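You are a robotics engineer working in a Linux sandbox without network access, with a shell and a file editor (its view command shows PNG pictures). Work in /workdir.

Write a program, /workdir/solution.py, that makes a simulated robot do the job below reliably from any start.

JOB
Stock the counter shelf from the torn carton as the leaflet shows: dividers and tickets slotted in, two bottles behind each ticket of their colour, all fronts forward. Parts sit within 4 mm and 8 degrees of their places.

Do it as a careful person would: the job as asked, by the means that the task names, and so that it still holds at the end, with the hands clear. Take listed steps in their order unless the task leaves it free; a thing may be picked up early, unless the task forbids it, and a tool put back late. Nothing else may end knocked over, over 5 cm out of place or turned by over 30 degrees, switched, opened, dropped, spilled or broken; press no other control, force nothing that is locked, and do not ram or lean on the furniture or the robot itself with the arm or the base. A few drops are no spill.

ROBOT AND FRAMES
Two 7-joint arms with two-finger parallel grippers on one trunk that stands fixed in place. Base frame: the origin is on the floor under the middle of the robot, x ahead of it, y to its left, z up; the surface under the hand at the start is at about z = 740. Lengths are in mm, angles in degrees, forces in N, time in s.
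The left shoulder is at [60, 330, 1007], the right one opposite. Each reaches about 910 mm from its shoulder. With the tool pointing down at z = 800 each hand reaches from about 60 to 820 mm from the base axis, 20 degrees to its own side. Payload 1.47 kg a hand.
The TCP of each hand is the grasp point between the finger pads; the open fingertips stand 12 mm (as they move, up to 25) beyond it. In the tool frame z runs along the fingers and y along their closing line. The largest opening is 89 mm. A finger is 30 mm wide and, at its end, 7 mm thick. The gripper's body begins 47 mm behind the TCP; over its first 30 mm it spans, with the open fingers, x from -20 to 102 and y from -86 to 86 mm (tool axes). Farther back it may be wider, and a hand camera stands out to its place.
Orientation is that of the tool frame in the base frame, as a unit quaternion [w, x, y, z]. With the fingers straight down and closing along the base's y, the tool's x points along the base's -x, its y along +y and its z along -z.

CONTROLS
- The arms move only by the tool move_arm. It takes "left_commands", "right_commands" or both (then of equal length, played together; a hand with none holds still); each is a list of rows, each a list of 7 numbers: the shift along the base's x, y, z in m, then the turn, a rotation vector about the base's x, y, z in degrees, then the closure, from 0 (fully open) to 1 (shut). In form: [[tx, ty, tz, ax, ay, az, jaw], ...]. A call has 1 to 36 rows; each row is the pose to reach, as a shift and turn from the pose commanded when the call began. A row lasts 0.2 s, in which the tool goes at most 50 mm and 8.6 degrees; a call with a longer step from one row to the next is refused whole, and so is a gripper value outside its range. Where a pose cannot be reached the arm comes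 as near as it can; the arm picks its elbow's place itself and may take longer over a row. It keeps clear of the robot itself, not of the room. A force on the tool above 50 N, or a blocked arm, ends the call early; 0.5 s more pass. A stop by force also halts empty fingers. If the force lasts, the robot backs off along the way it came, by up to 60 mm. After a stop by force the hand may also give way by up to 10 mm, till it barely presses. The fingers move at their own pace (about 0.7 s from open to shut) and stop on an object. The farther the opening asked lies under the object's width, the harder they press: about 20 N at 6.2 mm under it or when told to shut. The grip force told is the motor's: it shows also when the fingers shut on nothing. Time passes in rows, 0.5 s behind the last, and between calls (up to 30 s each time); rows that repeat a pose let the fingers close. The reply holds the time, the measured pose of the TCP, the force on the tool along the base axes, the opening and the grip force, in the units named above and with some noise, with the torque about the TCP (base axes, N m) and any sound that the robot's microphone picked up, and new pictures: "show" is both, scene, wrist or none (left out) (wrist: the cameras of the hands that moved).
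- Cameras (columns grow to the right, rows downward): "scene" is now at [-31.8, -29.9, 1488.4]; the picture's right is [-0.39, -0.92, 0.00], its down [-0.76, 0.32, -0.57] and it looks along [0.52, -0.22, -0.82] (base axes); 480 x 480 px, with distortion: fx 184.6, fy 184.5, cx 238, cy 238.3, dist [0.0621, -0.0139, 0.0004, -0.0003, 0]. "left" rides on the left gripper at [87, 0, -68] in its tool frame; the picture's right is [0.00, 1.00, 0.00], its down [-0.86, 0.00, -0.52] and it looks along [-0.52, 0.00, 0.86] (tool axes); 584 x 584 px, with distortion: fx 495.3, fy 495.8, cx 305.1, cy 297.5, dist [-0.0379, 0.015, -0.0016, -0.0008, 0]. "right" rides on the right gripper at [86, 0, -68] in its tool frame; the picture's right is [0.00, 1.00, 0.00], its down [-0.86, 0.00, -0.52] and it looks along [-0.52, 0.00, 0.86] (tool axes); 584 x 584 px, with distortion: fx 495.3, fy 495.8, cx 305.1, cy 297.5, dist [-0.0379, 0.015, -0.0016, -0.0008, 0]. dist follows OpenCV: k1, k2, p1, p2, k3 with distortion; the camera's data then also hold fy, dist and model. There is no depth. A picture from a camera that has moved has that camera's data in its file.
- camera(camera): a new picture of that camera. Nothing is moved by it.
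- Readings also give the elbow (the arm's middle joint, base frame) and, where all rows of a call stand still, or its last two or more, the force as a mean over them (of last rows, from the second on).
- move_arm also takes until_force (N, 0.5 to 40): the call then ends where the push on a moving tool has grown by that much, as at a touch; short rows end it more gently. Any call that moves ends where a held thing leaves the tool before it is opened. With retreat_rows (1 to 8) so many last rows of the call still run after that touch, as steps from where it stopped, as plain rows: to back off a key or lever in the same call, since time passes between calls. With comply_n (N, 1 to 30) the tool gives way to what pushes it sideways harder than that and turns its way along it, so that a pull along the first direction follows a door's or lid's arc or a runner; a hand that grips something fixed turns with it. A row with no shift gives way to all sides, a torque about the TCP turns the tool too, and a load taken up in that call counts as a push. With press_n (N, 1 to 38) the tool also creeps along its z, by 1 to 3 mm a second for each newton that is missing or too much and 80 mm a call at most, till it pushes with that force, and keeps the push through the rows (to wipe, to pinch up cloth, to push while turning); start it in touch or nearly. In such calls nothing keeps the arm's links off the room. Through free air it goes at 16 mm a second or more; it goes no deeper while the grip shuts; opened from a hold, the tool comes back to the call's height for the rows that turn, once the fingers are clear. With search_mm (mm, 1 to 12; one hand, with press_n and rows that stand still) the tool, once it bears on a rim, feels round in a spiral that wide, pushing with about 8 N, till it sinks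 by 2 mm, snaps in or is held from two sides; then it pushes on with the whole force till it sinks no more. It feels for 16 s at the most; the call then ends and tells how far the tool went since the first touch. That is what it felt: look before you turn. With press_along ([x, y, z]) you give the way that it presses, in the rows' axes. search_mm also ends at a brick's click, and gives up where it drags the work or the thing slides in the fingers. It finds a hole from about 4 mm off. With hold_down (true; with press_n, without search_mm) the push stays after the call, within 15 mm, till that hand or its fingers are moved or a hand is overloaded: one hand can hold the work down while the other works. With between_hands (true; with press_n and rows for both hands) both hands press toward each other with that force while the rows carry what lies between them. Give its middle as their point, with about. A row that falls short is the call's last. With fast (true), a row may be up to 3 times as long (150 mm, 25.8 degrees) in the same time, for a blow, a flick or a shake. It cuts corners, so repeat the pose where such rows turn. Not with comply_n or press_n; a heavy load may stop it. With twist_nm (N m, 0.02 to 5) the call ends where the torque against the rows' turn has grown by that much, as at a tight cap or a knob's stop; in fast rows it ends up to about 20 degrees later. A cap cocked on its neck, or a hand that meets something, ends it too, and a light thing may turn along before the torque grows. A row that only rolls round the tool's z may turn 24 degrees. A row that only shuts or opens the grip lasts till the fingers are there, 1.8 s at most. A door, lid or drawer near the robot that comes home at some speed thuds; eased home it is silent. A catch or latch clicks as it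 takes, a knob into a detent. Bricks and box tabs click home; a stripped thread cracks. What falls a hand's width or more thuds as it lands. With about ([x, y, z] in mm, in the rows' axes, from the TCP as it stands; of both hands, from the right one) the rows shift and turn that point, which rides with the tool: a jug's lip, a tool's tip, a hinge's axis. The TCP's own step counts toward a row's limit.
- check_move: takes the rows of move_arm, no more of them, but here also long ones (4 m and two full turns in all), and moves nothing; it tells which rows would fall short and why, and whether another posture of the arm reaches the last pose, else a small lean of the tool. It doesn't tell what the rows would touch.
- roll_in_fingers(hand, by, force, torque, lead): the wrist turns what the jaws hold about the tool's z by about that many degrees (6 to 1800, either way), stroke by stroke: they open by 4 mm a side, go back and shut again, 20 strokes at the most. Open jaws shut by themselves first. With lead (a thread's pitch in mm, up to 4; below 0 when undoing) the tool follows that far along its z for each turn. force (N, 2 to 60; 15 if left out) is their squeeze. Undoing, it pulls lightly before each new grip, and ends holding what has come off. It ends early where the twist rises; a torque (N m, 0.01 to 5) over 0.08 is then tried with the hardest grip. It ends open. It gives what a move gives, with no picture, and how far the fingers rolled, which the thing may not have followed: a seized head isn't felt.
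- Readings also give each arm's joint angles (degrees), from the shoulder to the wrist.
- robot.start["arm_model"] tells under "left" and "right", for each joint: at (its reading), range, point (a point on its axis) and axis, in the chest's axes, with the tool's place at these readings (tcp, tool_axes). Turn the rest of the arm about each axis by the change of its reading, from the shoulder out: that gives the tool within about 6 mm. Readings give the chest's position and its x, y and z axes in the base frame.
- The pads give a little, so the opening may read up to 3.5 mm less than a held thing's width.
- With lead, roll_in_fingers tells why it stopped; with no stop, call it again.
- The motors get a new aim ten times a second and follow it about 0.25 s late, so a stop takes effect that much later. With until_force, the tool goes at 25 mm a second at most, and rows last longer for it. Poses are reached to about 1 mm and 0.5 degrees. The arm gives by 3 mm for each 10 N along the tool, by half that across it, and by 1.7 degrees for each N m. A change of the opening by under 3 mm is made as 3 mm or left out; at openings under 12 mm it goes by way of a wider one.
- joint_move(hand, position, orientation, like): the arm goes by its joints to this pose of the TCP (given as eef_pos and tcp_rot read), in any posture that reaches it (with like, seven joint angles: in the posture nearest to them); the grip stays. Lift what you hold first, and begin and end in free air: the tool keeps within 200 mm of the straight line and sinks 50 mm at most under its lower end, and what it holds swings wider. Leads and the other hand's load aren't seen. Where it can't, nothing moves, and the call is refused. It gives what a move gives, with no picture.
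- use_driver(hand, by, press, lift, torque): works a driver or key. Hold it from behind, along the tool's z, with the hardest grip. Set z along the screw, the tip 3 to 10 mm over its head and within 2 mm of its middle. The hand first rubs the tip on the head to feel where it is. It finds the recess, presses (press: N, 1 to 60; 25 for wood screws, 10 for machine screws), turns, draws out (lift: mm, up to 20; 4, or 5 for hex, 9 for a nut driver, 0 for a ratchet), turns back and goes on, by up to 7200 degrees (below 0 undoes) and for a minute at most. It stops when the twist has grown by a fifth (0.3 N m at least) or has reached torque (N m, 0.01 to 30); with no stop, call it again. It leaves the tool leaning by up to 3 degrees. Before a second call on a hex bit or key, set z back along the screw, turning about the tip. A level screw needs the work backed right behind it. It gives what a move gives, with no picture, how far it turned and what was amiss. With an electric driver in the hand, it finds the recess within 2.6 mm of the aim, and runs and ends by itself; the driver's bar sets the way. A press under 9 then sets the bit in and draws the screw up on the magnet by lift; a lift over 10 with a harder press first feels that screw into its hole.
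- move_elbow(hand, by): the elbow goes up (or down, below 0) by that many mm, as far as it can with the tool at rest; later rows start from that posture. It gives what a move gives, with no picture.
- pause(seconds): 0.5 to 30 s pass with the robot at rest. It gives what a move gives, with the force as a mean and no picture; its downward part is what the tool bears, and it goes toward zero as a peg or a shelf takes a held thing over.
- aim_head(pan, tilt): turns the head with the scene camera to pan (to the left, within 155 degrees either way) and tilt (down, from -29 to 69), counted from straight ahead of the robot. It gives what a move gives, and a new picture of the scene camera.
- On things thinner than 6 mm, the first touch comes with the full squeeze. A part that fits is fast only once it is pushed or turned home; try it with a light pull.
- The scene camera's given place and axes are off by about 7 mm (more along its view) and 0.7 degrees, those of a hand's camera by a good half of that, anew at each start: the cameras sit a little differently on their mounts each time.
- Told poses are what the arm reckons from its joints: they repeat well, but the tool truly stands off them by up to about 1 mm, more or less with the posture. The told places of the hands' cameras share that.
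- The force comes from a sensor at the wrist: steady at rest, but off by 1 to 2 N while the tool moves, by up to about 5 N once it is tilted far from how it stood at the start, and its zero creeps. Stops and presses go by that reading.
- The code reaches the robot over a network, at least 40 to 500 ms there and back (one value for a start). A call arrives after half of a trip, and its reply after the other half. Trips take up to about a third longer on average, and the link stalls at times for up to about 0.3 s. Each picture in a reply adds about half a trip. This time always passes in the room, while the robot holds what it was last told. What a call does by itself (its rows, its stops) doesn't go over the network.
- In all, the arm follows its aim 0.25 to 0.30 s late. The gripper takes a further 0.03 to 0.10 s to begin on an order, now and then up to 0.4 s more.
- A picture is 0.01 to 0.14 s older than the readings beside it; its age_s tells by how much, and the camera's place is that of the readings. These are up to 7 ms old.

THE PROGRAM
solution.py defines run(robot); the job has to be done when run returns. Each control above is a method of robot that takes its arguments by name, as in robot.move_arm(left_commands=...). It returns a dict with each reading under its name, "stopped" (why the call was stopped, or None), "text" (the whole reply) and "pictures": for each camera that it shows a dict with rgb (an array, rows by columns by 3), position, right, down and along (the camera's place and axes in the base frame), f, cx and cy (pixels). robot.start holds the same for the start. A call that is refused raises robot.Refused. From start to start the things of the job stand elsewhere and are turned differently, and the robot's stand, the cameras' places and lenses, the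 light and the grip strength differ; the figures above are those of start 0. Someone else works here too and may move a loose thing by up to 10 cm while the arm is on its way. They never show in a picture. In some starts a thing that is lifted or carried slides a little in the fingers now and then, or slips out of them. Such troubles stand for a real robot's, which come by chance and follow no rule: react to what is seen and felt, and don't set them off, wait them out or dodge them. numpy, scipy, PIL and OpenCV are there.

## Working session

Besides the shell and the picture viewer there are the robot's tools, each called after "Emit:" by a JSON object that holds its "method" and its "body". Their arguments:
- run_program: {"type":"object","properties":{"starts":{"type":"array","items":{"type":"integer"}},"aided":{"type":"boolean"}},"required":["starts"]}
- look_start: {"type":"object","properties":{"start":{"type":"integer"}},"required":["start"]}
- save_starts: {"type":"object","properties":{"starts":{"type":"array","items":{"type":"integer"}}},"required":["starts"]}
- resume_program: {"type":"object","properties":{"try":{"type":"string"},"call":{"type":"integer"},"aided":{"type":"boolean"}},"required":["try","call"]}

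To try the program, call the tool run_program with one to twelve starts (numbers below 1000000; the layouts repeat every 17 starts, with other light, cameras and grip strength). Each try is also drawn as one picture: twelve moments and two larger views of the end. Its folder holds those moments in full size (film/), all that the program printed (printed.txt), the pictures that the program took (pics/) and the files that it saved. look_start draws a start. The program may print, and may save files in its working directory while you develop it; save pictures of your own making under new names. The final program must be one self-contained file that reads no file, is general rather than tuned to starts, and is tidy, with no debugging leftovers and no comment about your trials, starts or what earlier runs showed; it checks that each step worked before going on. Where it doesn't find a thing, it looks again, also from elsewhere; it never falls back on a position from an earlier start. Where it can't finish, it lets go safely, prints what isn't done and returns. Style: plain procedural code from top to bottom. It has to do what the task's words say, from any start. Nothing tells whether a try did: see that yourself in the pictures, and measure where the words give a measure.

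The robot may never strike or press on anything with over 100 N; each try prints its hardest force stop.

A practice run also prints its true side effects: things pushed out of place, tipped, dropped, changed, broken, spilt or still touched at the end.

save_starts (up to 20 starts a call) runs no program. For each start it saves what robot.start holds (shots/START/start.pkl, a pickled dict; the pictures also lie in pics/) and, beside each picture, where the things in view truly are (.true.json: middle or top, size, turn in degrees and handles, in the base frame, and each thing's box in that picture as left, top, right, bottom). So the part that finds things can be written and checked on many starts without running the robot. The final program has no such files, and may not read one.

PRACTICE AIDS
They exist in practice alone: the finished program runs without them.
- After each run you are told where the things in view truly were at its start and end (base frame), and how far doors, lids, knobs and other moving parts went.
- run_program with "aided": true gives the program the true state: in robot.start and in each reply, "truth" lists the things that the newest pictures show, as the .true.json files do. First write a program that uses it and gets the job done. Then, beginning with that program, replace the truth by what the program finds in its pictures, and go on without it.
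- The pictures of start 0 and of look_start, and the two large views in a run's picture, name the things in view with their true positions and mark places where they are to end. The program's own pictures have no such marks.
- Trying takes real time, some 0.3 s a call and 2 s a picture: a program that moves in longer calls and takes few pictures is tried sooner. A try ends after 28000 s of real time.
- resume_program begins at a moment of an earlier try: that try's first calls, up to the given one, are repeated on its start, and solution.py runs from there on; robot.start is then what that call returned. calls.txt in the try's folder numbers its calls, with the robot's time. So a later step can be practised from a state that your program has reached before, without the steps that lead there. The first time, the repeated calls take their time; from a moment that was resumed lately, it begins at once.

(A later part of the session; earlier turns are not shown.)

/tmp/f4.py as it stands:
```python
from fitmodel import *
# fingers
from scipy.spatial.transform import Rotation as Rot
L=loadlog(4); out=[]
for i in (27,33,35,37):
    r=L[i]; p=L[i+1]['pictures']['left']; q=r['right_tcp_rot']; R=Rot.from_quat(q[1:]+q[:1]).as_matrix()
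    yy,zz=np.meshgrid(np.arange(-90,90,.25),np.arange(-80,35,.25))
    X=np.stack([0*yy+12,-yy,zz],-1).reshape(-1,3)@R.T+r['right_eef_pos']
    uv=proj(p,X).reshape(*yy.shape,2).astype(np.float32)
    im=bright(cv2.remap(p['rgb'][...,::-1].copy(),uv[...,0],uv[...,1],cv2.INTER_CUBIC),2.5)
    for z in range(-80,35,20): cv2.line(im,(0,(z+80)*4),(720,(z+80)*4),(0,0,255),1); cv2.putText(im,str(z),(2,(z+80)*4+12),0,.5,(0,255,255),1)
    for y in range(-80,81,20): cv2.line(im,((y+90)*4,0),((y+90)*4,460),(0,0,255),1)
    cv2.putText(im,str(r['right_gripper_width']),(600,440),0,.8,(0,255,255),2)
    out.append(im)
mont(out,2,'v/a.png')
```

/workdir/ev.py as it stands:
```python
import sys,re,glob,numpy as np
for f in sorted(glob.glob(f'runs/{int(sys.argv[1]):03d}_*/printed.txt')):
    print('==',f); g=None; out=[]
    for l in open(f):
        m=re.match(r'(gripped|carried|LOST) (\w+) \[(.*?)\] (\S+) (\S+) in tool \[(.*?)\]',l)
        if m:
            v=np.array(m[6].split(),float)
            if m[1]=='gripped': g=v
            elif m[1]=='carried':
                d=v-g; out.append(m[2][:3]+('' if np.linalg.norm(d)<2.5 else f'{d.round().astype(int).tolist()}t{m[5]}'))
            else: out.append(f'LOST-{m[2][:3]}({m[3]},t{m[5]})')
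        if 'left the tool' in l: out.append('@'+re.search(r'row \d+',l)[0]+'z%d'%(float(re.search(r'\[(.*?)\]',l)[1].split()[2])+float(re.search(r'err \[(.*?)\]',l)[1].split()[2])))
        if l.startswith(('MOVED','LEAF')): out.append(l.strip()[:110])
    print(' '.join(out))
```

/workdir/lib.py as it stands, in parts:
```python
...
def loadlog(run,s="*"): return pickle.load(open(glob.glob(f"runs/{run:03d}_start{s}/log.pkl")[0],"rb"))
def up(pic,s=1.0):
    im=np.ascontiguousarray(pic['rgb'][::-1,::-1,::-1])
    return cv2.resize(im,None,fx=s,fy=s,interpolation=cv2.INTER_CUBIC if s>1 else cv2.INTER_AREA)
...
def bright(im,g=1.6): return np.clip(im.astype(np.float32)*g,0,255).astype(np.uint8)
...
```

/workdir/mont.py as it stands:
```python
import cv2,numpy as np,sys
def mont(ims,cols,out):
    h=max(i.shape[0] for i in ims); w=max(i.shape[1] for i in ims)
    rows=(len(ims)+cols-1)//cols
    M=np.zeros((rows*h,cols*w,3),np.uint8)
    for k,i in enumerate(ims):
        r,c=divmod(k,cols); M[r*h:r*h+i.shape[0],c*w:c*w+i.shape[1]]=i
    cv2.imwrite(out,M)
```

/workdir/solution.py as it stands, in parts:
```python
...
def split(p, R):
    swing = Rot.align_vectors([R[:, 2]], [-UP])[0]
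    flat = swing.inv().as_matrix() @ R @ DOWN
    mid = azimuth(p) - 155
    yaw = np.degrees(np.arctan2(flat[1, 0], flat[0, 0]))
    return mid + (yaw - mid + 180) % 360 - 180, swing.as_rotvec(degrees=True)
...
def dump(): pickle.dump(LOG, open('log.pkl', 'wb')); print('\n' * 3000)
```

View /workdir/v/a.png

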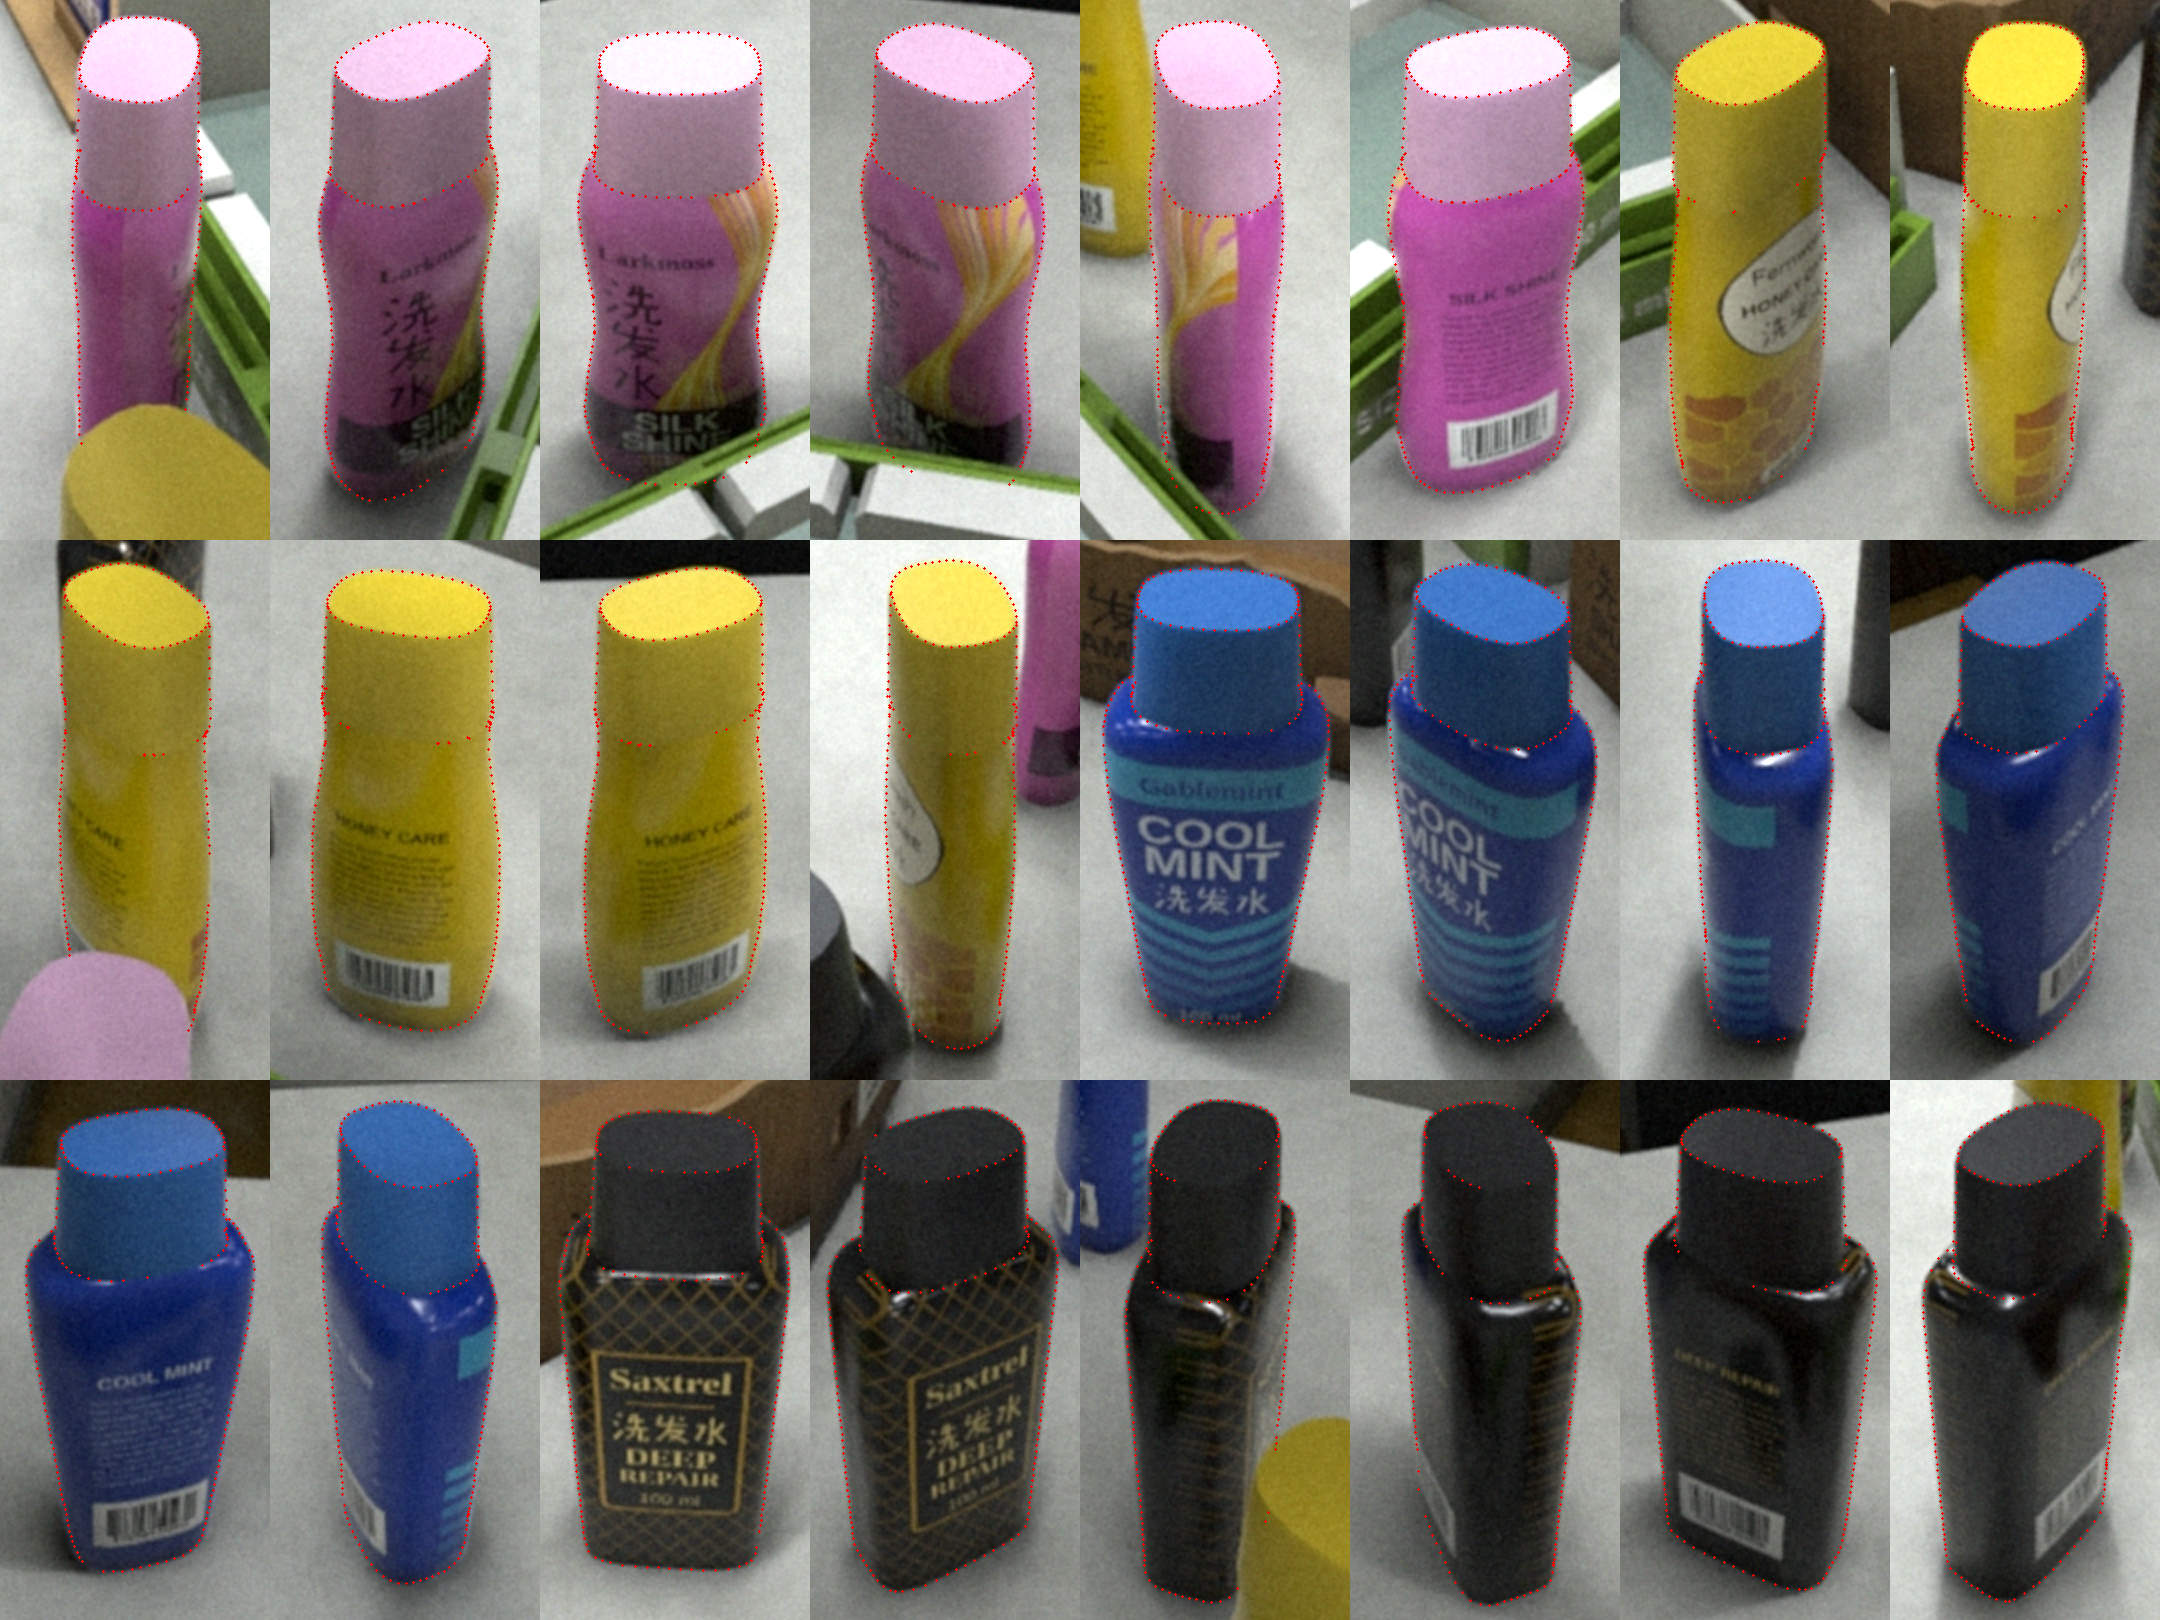

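```bash
cd /workdir && cp /tmp/f4.py f4.py && python3 f4.py && echo ok
```

```text
ok
```

View /workdir/v/a.png

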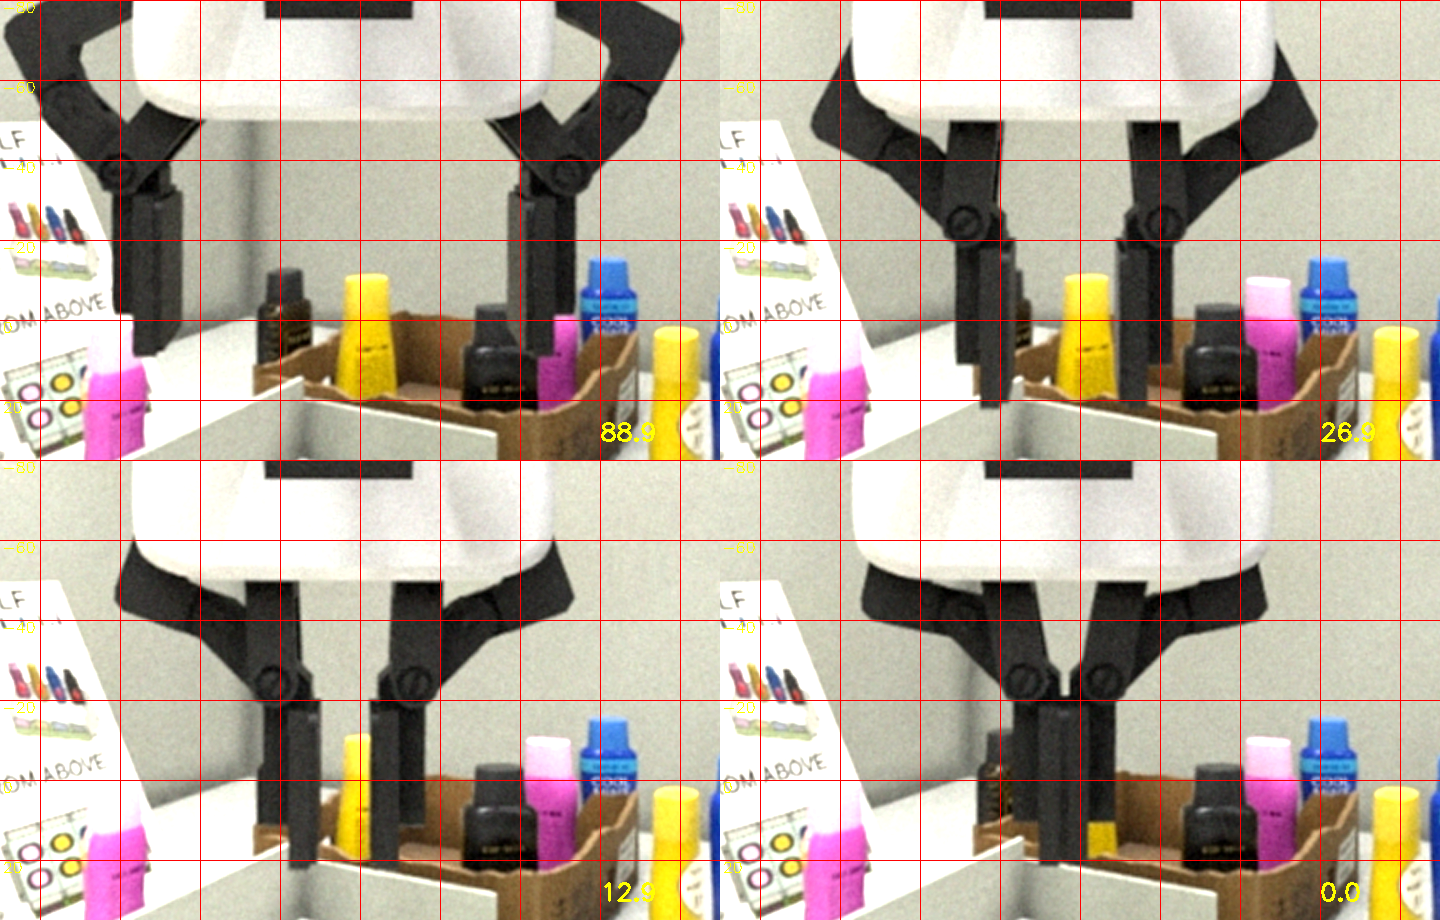

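```bash
cd /workdir && python3 ev.py 7 | cut -c1-700; python3 ev.py 8 | cut -c1-700; grep -h "left the tool" runs/00[678]*/printed.txt | sed -E 's/ w.* el/ el/' | cut -c1-330
```

```text
== runs/007_start1/printed.txt
sha sha div div div tic tic tic tic sha sha sha sha sha sha sha sha
== runs/007_start2/printed.txt
sha sha[-5, 0, 22]t2 @row 25z1037 LOST-sha(420.0, 100.0, 807.0,t0) sha @row 7z926 LOST-div(637.0, -19.0, 760.0,t70) div div tic tic tic tic @row 5z1031 LOST-sha(419.0, 102.0, 807.0,t0) sha sha sha sha sha sha sha
== runs/007_start3/printed.txt
sha sha div div div tic tic tic tic[1, -1, 3]t1 sha sha sha sha sha sha @row 7z1059 LOST-sha(331.0, 100.0, 807.0,t0) sha
== runs/007_start7/printed.txt
sha sha sha sha sha[0, 0, 3]t0 LOST-sha(249.0, 9.0, 942.0,t0) div div div tic tic[-2, 1, 2]t1 @row 5z834 LOST-tic(560.0, 77.0, 769.0,t0) tic sha sha sha sha[0, 0, 6]t0 sha sha @row 15z1060 LOST-sha(592.0, -116.0, 837.0,t0) MOVED [249.  10. 807.] {'name': 'travel shampoo', 'centre': [593.0, -43.0, 837.0], 'size': [54.0, 32.0, 135.0] sha[1, 0, 5]t5
== runs/008_start2/printed.txt
sha
== runs/008_start3/printed.txt
sha[-1, 0, 5]t1 div div div tic tic tic tic sha sha sha sha sha sha sha sha
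== runs/008_start4/printed.txt
sha[-1, 1, 27]t2 sha sha div div div tic tic[0, 0, 5]t0 tic tic sha sha sha[1, 0, 6]t0 sha sha sha[0, -1, 3]t0 sha[-1, 0, 3]t0 sha
== runs/008_start5/printed.txt
@row 14z1004 LOST-sha(401.0, -73.0, 807.0,t0) sha div div div tic tic[0, 0, 6]t0 tic tic sha sha sha sha sha[0, 0, 5]t0 LOST-sha(533.0, -209.0, 837.0,t0) sha sha
  t35.1 [418.3  96.3 884.1] err [ 0.7 -0.4 28.4] el1291.0 stopped in row 28 (right hand): the held thing left the tool; the commanded pose is now the measured one ['heard: thud', 'stopped in row 28 (right hand): the held thing left the tool; the commanded pose is now the measured one']
  t86.4 [419.7   9.9 885. ] err [ 16.8 -96.2 152.5] el1301.1 stopped in row 25 (right hand): the held thing left the tool; the commanded pose is now the measured one ['heard: thud', 'stopped in row 25 (right hand): the held thing left the tool; the commanded pose is now the measured one']
  t129.3 [ 615. -370.  852.] err [ 12.9 253.3  74.2] el1230.7 stopped in row 7 (right hand): the held thing left the tool; the commanded pose is now the measured one ['heard: thud', 'stopped in row 7 (right hand): the held thing left the tool; the commanded pose is now the measured one']
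  t280.5 [ 637.5 -195.  1060. ] err [-218.2  294.2  -28.3] el1273.0 stopped in row 5 (right hand): the held thing left the tool; the commanded pose is now the measured one ['stopped in row 5 (right hand): the held thing left the tool; the commanded pose is now the measured one']
  t387.5 [ 523.8 -251.  1060. ] err [-1.862e+02  3.363e+02 -1.000e-01] el1296.0 stopped in row 7 (right hand): the held thing left the tool; the commanded pose is now the measured one ['heard: thud', 'stopped in row 7 (right hand): the held thing left the tool; the commanded pose is now the measured one']
  t256.1 [560.   78.  834.5] err [-1.  -0.2 -0.1] el1188.0 stopped in row 5 (right hand): the held thing left the tool; the commanded pose is now the measured one ['stops so far: 1, the hardest at 50 N', 'stopped in row 5 (right hand): the held thing left the tool; the commanded pose is now the measured one']
  t448.7 [ 592.5 -185.   919. ] err [-38.1  21.8 141.6] el1289.0 stopped in row 15 (right hand): the held thing left the tool; the commanded pose is now the measured one ['heard: thud', 'stops so far: 1, the hardest at 50 N', 'stopped in row 15 (right hand): the held thing left the tool; the commanded pose is now the measured on
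  t29.8 [420. 170. 852.] err [ -13.1 -176.9  152.7] el1300.2 stopped in row 14 (right hand): the held thing left the tool; the commanded pose is now the measured one ['heard: thud', 'stopped in row 14 (right hand): the held thing left the tool; the commanded pose is now the measured one']
```

```bash
cd /workdir && python3 -c "
from lib import *
L=loadlog(8,4); ims=[]; 
idx=[i for i,e in enumerate(L) if 'right' in e.get('pictures',{}) and e['right_grasp_force']>5]
w=[L[i]['right_gripper_width'] for i in idx]
pl=[i for i in idx if L[i]['right_gripper_width']<8]; bo=[i for i in idx if L[i]['right_gripper_width']>20]
for i in pl[:2]+pl[6:12]+bo[6:14]:
    ims.append(bright(up(L[i]['pictures']['right'])[:,150:410],1.3))
mont(ims,8,'v/a.png')"
```

```text
(no output)
```

View /workdir/v/a.png

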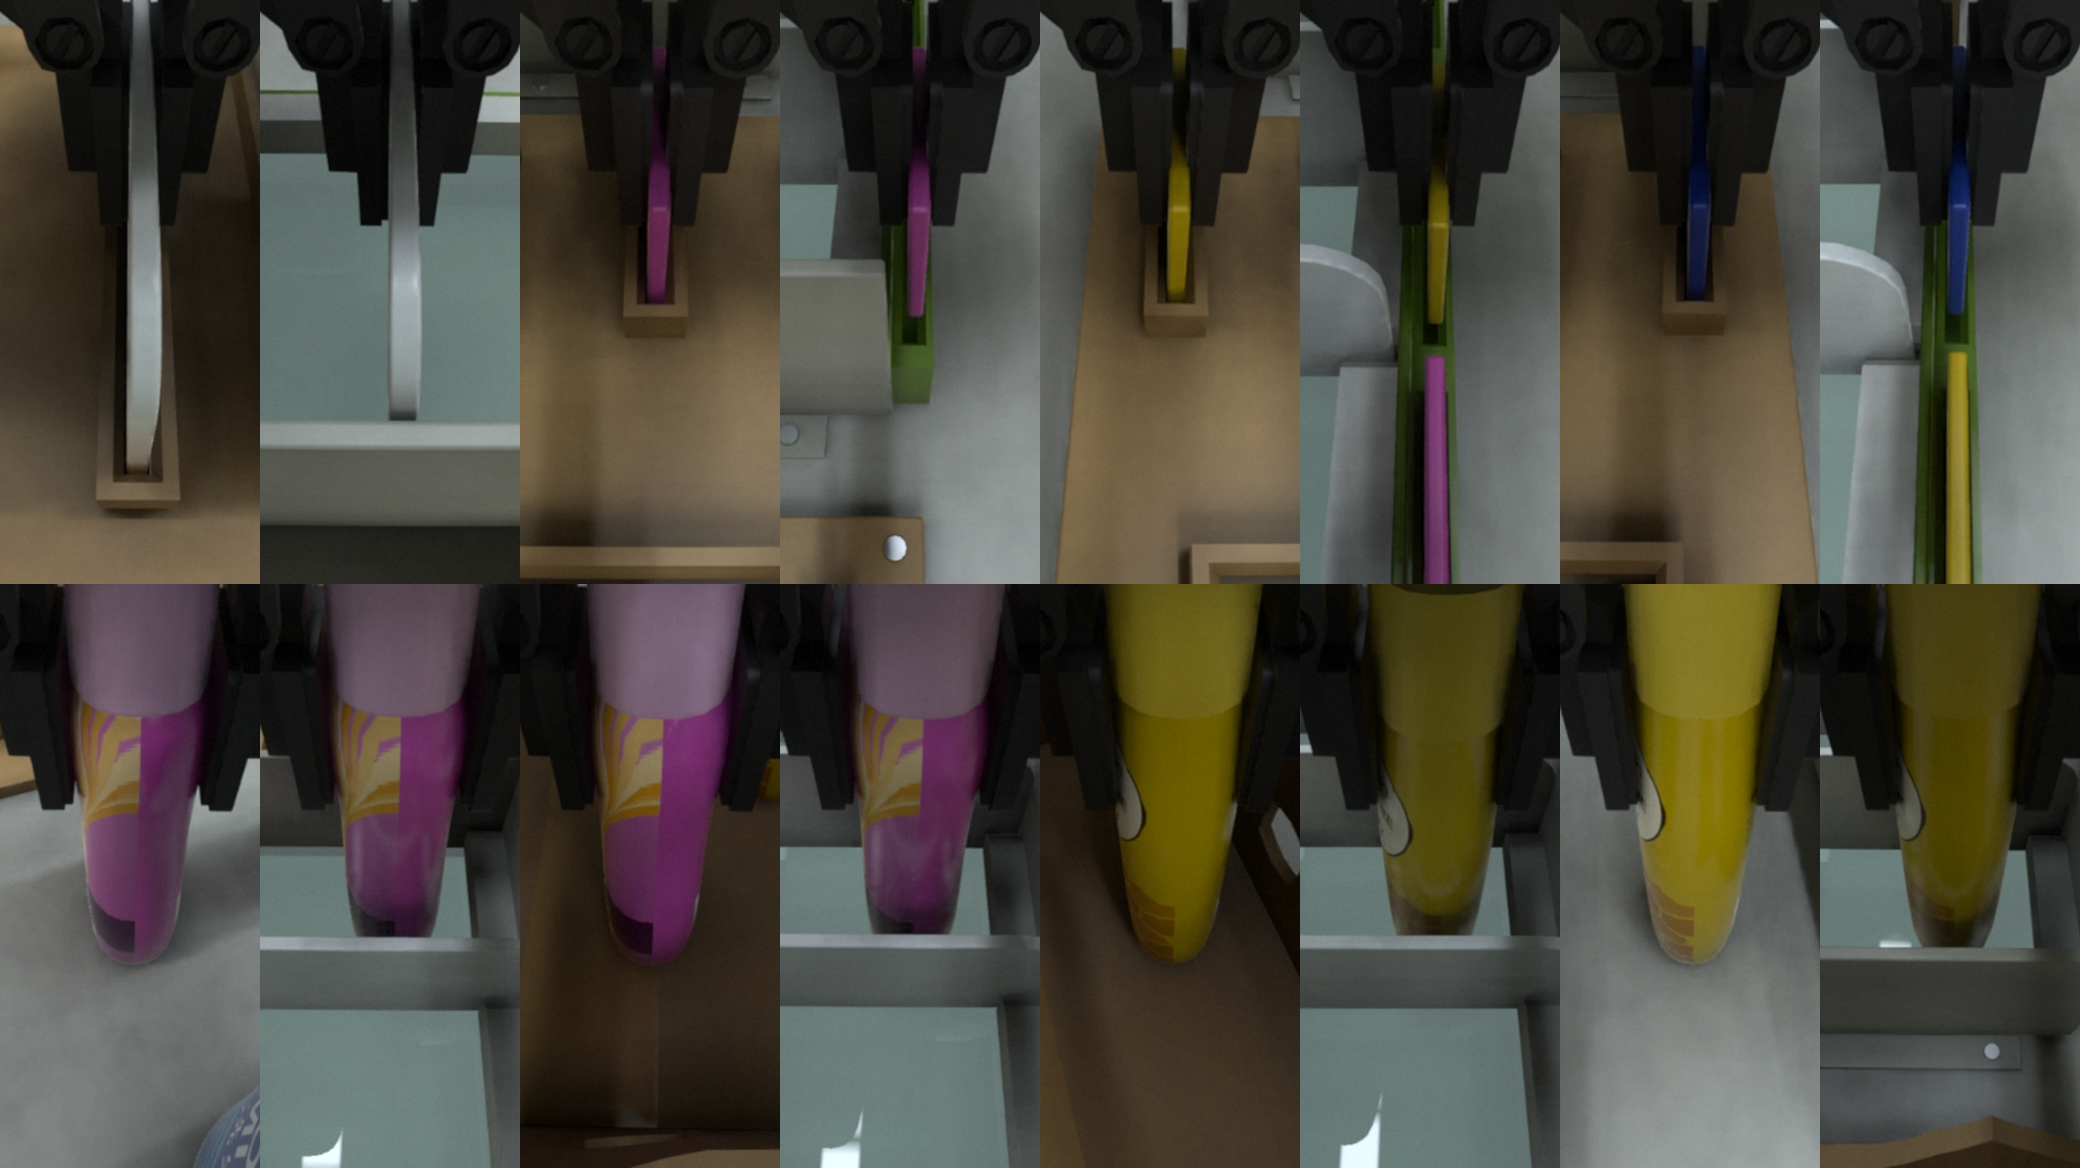

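```bash
cd /workdir && tail -c 2500 runs/008_start2/printed.txt | grep -v '^$' | tail -8 | cut -c1-900; grep -h "out of reach" runs/00[5678]*/printed.txt | cut -c1-520 | head -4; tail -5 runs/008_start2/calls.txt | cut -c1-200
```

```text
    r = S['last'] = robot.move_arm(right_commands=rows, **opts)
                    ~~~~~~~~~~~~~~^^^^^^^^^^^^^^^^^^^^^^^^^^^^^
           ~~~~~~~~~~~~^^
Refused: row 1 steps farther than a row can; nothing moved
  t35.0 [419.2 168.9 851.9] err [ 26.6 -38.3 152.3] w49.7 g26.7 F[0.0, -0.2, -1.3] T[0.03, -0.01, -0.01] j[175, -52, -92, 86, -56, 84, 31] el1184.0  ['right hand out of reach, approached as far as the arm can: row 22 (row 22: joint 1 at its end (1 is at the shoulder); short by 12.0 mm and 1.0 degrees)']
  t39.8 [434.8 146.4 935. ] err [ 7.  -9.  35.2] w49.7 g26.3 F[0.1, 0.0, -1.0] T[0.0, 0.0, 0.01] j[175, -54, -94, 89, -59, 81, 33] el1174.1  ['right hand out of reach, approached as far as the arm can: row 19 (row 19: joint 1 at its end (1 is at the shoulder); short by 4.0 mm and 0.0 degrees)']
  t41.2 [423.8 162.3 865.7] err [ 16.3 -22.6  92.4] w49.7 g27.6 F[-0.1, 0.0, -1.1] T[0.01, -0.02, 0.01] j[175, -60, -90, 90, -65, 84, 36] el1152.2  ['right hand out of reach, approached as far as the arm can: row 1 (row 1: joint 1 at its end (1 is at the shoulder); short by 26.0 mm and 1.0 degrees)']
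9 27.4 s move_arm
10 29.4 s move_arm
11 35.0 s move_arm
12 39.8 s move_arm
13 41.2 s move_arm
```

```bash
mkdir -p /workdir/src && cd /workdir && cat > src/a_core.py <<'E'
"""Stock the counter shelf as its leaflet shows: dividers, tickets, back row, front row.

The right arm does the work and its wrist camera does the looking. Lengths are in mm and
angles in degrees. A pose is a 4 x 4 matrix. A box is a pose with three half sizes.
"""
import itertools

import cv2
import numpy as np
from scipy import ndimage, optimize
from scipy.spatial.transform import Rotation

X, Y, Z = np.eye(3)
DOWN = np.diag([-1.0, 1.0, -1.0])
SHOULDER = np.array([60.0, -330.0, 1007.0])
WRIST_SPAN = 630.0
TABLE_HEIGHT = 740.0
WIDE_OPEN = 89.0

world = {}


# ------------------------------------------------------------------ geometry

def unit(vector):
    return vector / (np.linalg.norm(vector, axis=-1, keepdims=True) + 1e-12)


def turn(axis, degrees=1.0):
    return cv2.Rodrigues(np.radians(np.asarray(axis, float) * degrees))[0]


def turn_of(rotation):
    return Rotation.from_matrix(rotation).as_rotvec(degrees=True)


def heading(degrees):
    return turn(Z, degrees) @ X


def bearing(vector):
    return np.degrees(np.arctan2(vector[1], vector[0]))


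def wrapped(degrees):
    return (degrees + 180) % 360 - 180


def frame(position=(0, 0, 0), rotation=np.eye(3)):
    pose = np.eye(4)
    pose[:3, :3], pose[:3, 3] = rotation, position
    return pose


def standing(x, y, z, yaw):
    return frame((x, y, z), turn(Z, yaw))


def inverse(pose):
    return frame(-pose[:3, 3] @ pose[:3, :3], pose[:3, :3].T)


def apply(pose, points):
    return np.asarray(points) @ pose[:3, :3].T + pose[:3, 3]


def shifted(pose, shift):
    return frame(pose[:3, 3] + shift, pose[:3, :3])


def turned_about(pose, rotation, pivot):
    return frame(pivot + rotation @ (pose[:3, 3] - pivot), rotation @ pose[:3, :3])


def difference(a, b):
    """Distance and angle between two poses."""
    return np.linalg.norm(a[:3, 3] - b[:3, 3]), np.linalg.norm(turn_of(a[:3, :3] @ b[:3, :3].T))


def lattice(*axes):
    return np.stack(np.meshgrid(*axes, indexing="ij"), -1)


# ------------------------------------------------------------------ the arm

def azimuth(position):
    return bearing(position - SHOULDER)


def tool_rotation(yaw, swing=(0, 0, 0)):
    """Fingers down, turned about the vertical by yaw, then swung about a level axis."""
    return turn(Z, yaw) @ turn(swing) @ DOWN


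def yaw_and_swing(pose):
    """Undo tool_rotation, with the yaw counted within the range of the last joint."""
    axis = np.cross(-Z, pose[:3, 2])
    swing = unit(axis) * np.degrees(np.arctan2(np.linalg.norm(axis), -pose[2, 2]))
    yaw = bearing((turn(-swing) @ pose[:3, :3] @ DOWN)[:, 0])
    middle = azimuth(pose[:3, 3]) - 168
    return middle + wrapped(yaw - middle), turn(Z, -yaw) @ swing


def stretch(pose):
    """How far the wrist has to be from the shoulder."""
    arm = pose[:3, 3] - 247 * pose[:3, 2] - SHOULDER
    along = arm @ pose[:3, 2]
    return np.hypot(along, np.sqrt(max(arm @ arm - along ** 2, 0)) - 76)


def eased(pose, pivot):
    """Lean the tool about the pivot just so far that the arm reaches."""
    axis = heading(azimuth(pose[:3, 3]) - 90)
    for lean in np.arange(0, 60, 0.5):
        leaned = turned_about(pose, turn(axis, lean), pivot)
        if stretch(leaned) <= WRIST_SPAN:
            break
    return leaned


def between(start, end, step=36.0):
    """Poses from start to end that take the wrist the way round that it can go."""
    (yaw0, swing0), (yaw1, swing1) = yaw_and_swing(start), yaw_and_swing(end)
    shift = end[:3, 3] - start[:3, 3]
    count = int(max(np.linalg.norm(shift) / step, (abs(yaw1 - yaw0) + np.linalg.norm(swing1 - swing0)) / 7.5)) + 1
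    return [frame(start[:3, 3] + shift * t, tool_rotation(yaw0 + (yaw1 - yaw0) * t, swing0 + (swing1 - swing0) * t))
            for t in np.arange(1, count + 1) / count]


def measured_pose():
    w, x, y, z = world["reply"]["right_tcp_rot"]
    return frame(world["reply"]["right_eef_pos"], Rotation.from_quat([x, y, z, w]).as_matrix())


def opening():
    return world["reply"]["right_gripper_width"]


def rows_for(poses):
    start = world["commanded"]
    return [[*((pose[:3, 3] - start[:3, 3]) / 1000).tolist(), *turn_of(pose[:3, :3] @ start[:3, :3].T).tolist(), world["jaw"]]
            for pose in poses]


def move(poses, width=None, step=40.0, hold=1, **options):
    """Go through the poses. Returns None on arrival, else "lost", "touch" or "short"."""
    if width is not None:
        world["jaw"] = float(np.clip(1 - width / WIDE_OPEN, 0, 1))
    path, last = [], world["commanded"]
    for pose in poses:
        shift, twist = pose[:3, 3] - last[:3, 3], turn_of(pose[:3, :3] @ last[:3, :3].T)
        count = int(max(np.linalg.norm(shift) / step, np.linalg.norm(twist) / 8.2)) + 1
        path += [frame(last[:3, 3] + shift * t, turn(twist, t) @ last[:3, :3]) for t in np.arange(1, count + 1) / count]
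        last = pose
    path += [last] * hold
    for first in range(0, len(path), 36):
        piece = path[first:first + 36]
        reply = world["reply"] = world["robot"].move_arm(right_commands=rows_for(piece), **options)
        distance, angle = difference(measured_pose(), piece[-1])
        if reply["stopped"] or distance > 5 or angle > 4:
            world["commanded"] = measured_pose()
            if not reply["stopped"]:
                return "short"
            return "lost" if "left the tool" in reply["stopped"] else "touch"
        world["commanded"] = piece[-1]
    return None


def raise_elbow():
    """Bring the elbow back over the arm's own plane when it has drifted to one side."""
    joints = world["reply"]["right_joint angles"]
    if abs(joints[2]) < 45:
        return
    pose = world["commanded"]
    around = azimuth(pose[:3, 3])
    like = [around, 0.0, 0.0, joints[3], 0.0, joints[5], float(np.clip(around - yaw_and_swing(pose)[0] - 180, -170, 170))]
    try:
        world["reply"] = world["robot"].joint_move(hand="right", position=world["reply"]["right_eef_pos"],
                                                   orientation=world["reply"]["right_tcp_rot"], like=[float(a) for a in like])
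    except world["robot"].Refused:
        return
    world["commanded"] = measured_pose()


def stow_left_arm():
    shift = (np.array([330.0, 520.0, 1130.0]) - world["reply"]["left_eef_pos"]) / 1000
    count = int(np.linalg.norm(shift) / 0.04) + 1
    world["reply"] = world["robot"].move_arm(left_commands=[[*(shift * k / count).tolist(), 0, 0, 0, 0] for k in range(1, count + 1)])


def viewpoint(target, yaw, tilt, distance):
    """Tool pose whose camera looks at the target along the yaw, tilted from straight down."""
    rotation = tool_rotation(yaw, -Y * (tilt - 31))
    camera = target - distance * (rotation @ np.array([-0.52, 0, 0.86]))
    return eased(frame(camera - rotation @ np.array([86.0, 0, -68]), rotation), target)

E
cat > dev_head.py <<'E'

# ---- development wrapper
import pickle as _pk, time as _tm, traceback as _tb
_LOG = []
class _Rec:
    def __init__(s, r):
        s._r = r; s.start = r.start; s.Refused = r.Refused; s._keep('start', {}, r.start)
    def _keep(s, name, kw, rep):
        d = dict(rep)
        d['pictures'] = {k: {**p, 'rgb': cv2.imencode('.png', p['rgb'])[1]} for k, p in rep.get('pictures', {}).items()}
        _LOG.append((name, kw, d))
    def __getattr__(s, name):
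        def f(**kw):
            try: rep = getattr(s._r, name)(**kw)
            except s.Refused as e:
                _LOG.append((name, kw, {'refused': str(e)})); print('  REFUSED', name, e); raise
            s._keep(name, kw, rep)
            if 'right_eef_pos' in rep:
                ex = [l[:230] for l in rep['text'].split('\n') if not l.startswith(('left_', 'right_', 'chest', 'head', 'time_s', 'right joints', 'stops so far'))]
                print(f"  #{len(_LOG)-1} t{rep['time_s']} {name[:5]} {rep['right_eef_pos']} w{rep['right_gripper_width']} F{rep['right_wrist_force']} j{np.round(rep['right_joint angles']).astype(int).tolist()}", 'PIC' if rep.get('pictures') else '', ex or '')
            elif name == 'check_move' and 'short' in rep['text']: print('  check', rep['text'][:200])
            return rep
        return f
_run = run
def run(robot):
    t = _tm.process_time()
    try: _run(_Rec(robot))
    except Exception: print('CRASH', _tb.format_exc())
    _pk.dump(_LOG, open('log.pkl', 'wb')); print('CPU', round(_tm.process_time() - t)); print('\n' * 3000)
E
cat > mk.py <<'E'
import sys,glob
src=''.join(open(f).read() for f in sorted(glob.glob('src/[a-y]_*.py')))
open('prog.py','w').write(src)
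extra=''.join(open(f).read() for f in sys.argv[1:] if f!='final')
open('solution.py','w').write(src.rstrip()+'\n' if 'final' in sys.argv else src+extra+open('dev_head.py').read())
E
cat > exp1.py <<'E'
def run(robot):
    world.update(robot=robot, reply=robot.start, jaw=0.0); world['commanded']=measured_pose()
    stow_left_arm()
    move([shifted(world['commanded'], Z*(1120-world['commanded'][2,3]))])
    raise_elbow()
    def go(p):
        move([eased(q,q[:3,3]) for q in between(world['commanded'],p)],show='wrist',hold=2)
        raise_elbow()
    def polar(a,r): return SHOULDER*[1,1,0]+heading(a)*r+Z*(TABLE_HEIGHT+40)
    for a in (38,12,-14,-38): go(viewpoint(polar(a,680),a-22,35,560))
    for a,r,dy in ((-28,640,-80),(-35,450,-120),(-30,400,-180),(5,400,-180),(38,450,-190),(25,620,-270),(-5,680,-270)): go(viewpoint(polar(a,r),a+dy,30,480))
    d=max([t['centre'] for e in _LOG for t in e[2].get('truth',[]) if 'divider' in t['name']],key=lambda c:c[1])
    rack=np.array([d[0],d[1]-100,740.]); sh=rack+[-20,-300,0]
    for t,y in ((sh+[0,0,40],-250),(sh+[-20,0,40],-170),(sh+[-20,0,40],-90),(sh+[0,0,40],-20),(rack+[0,0,30],-10),(rack+[0,0,30],-90),(rack+[0,0,30],-170)):
        go(viewpoint(t,y,31,340))
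E
python3 mk.py exp1.py && python3 -c "import solution"
```

```text
(no output)
```

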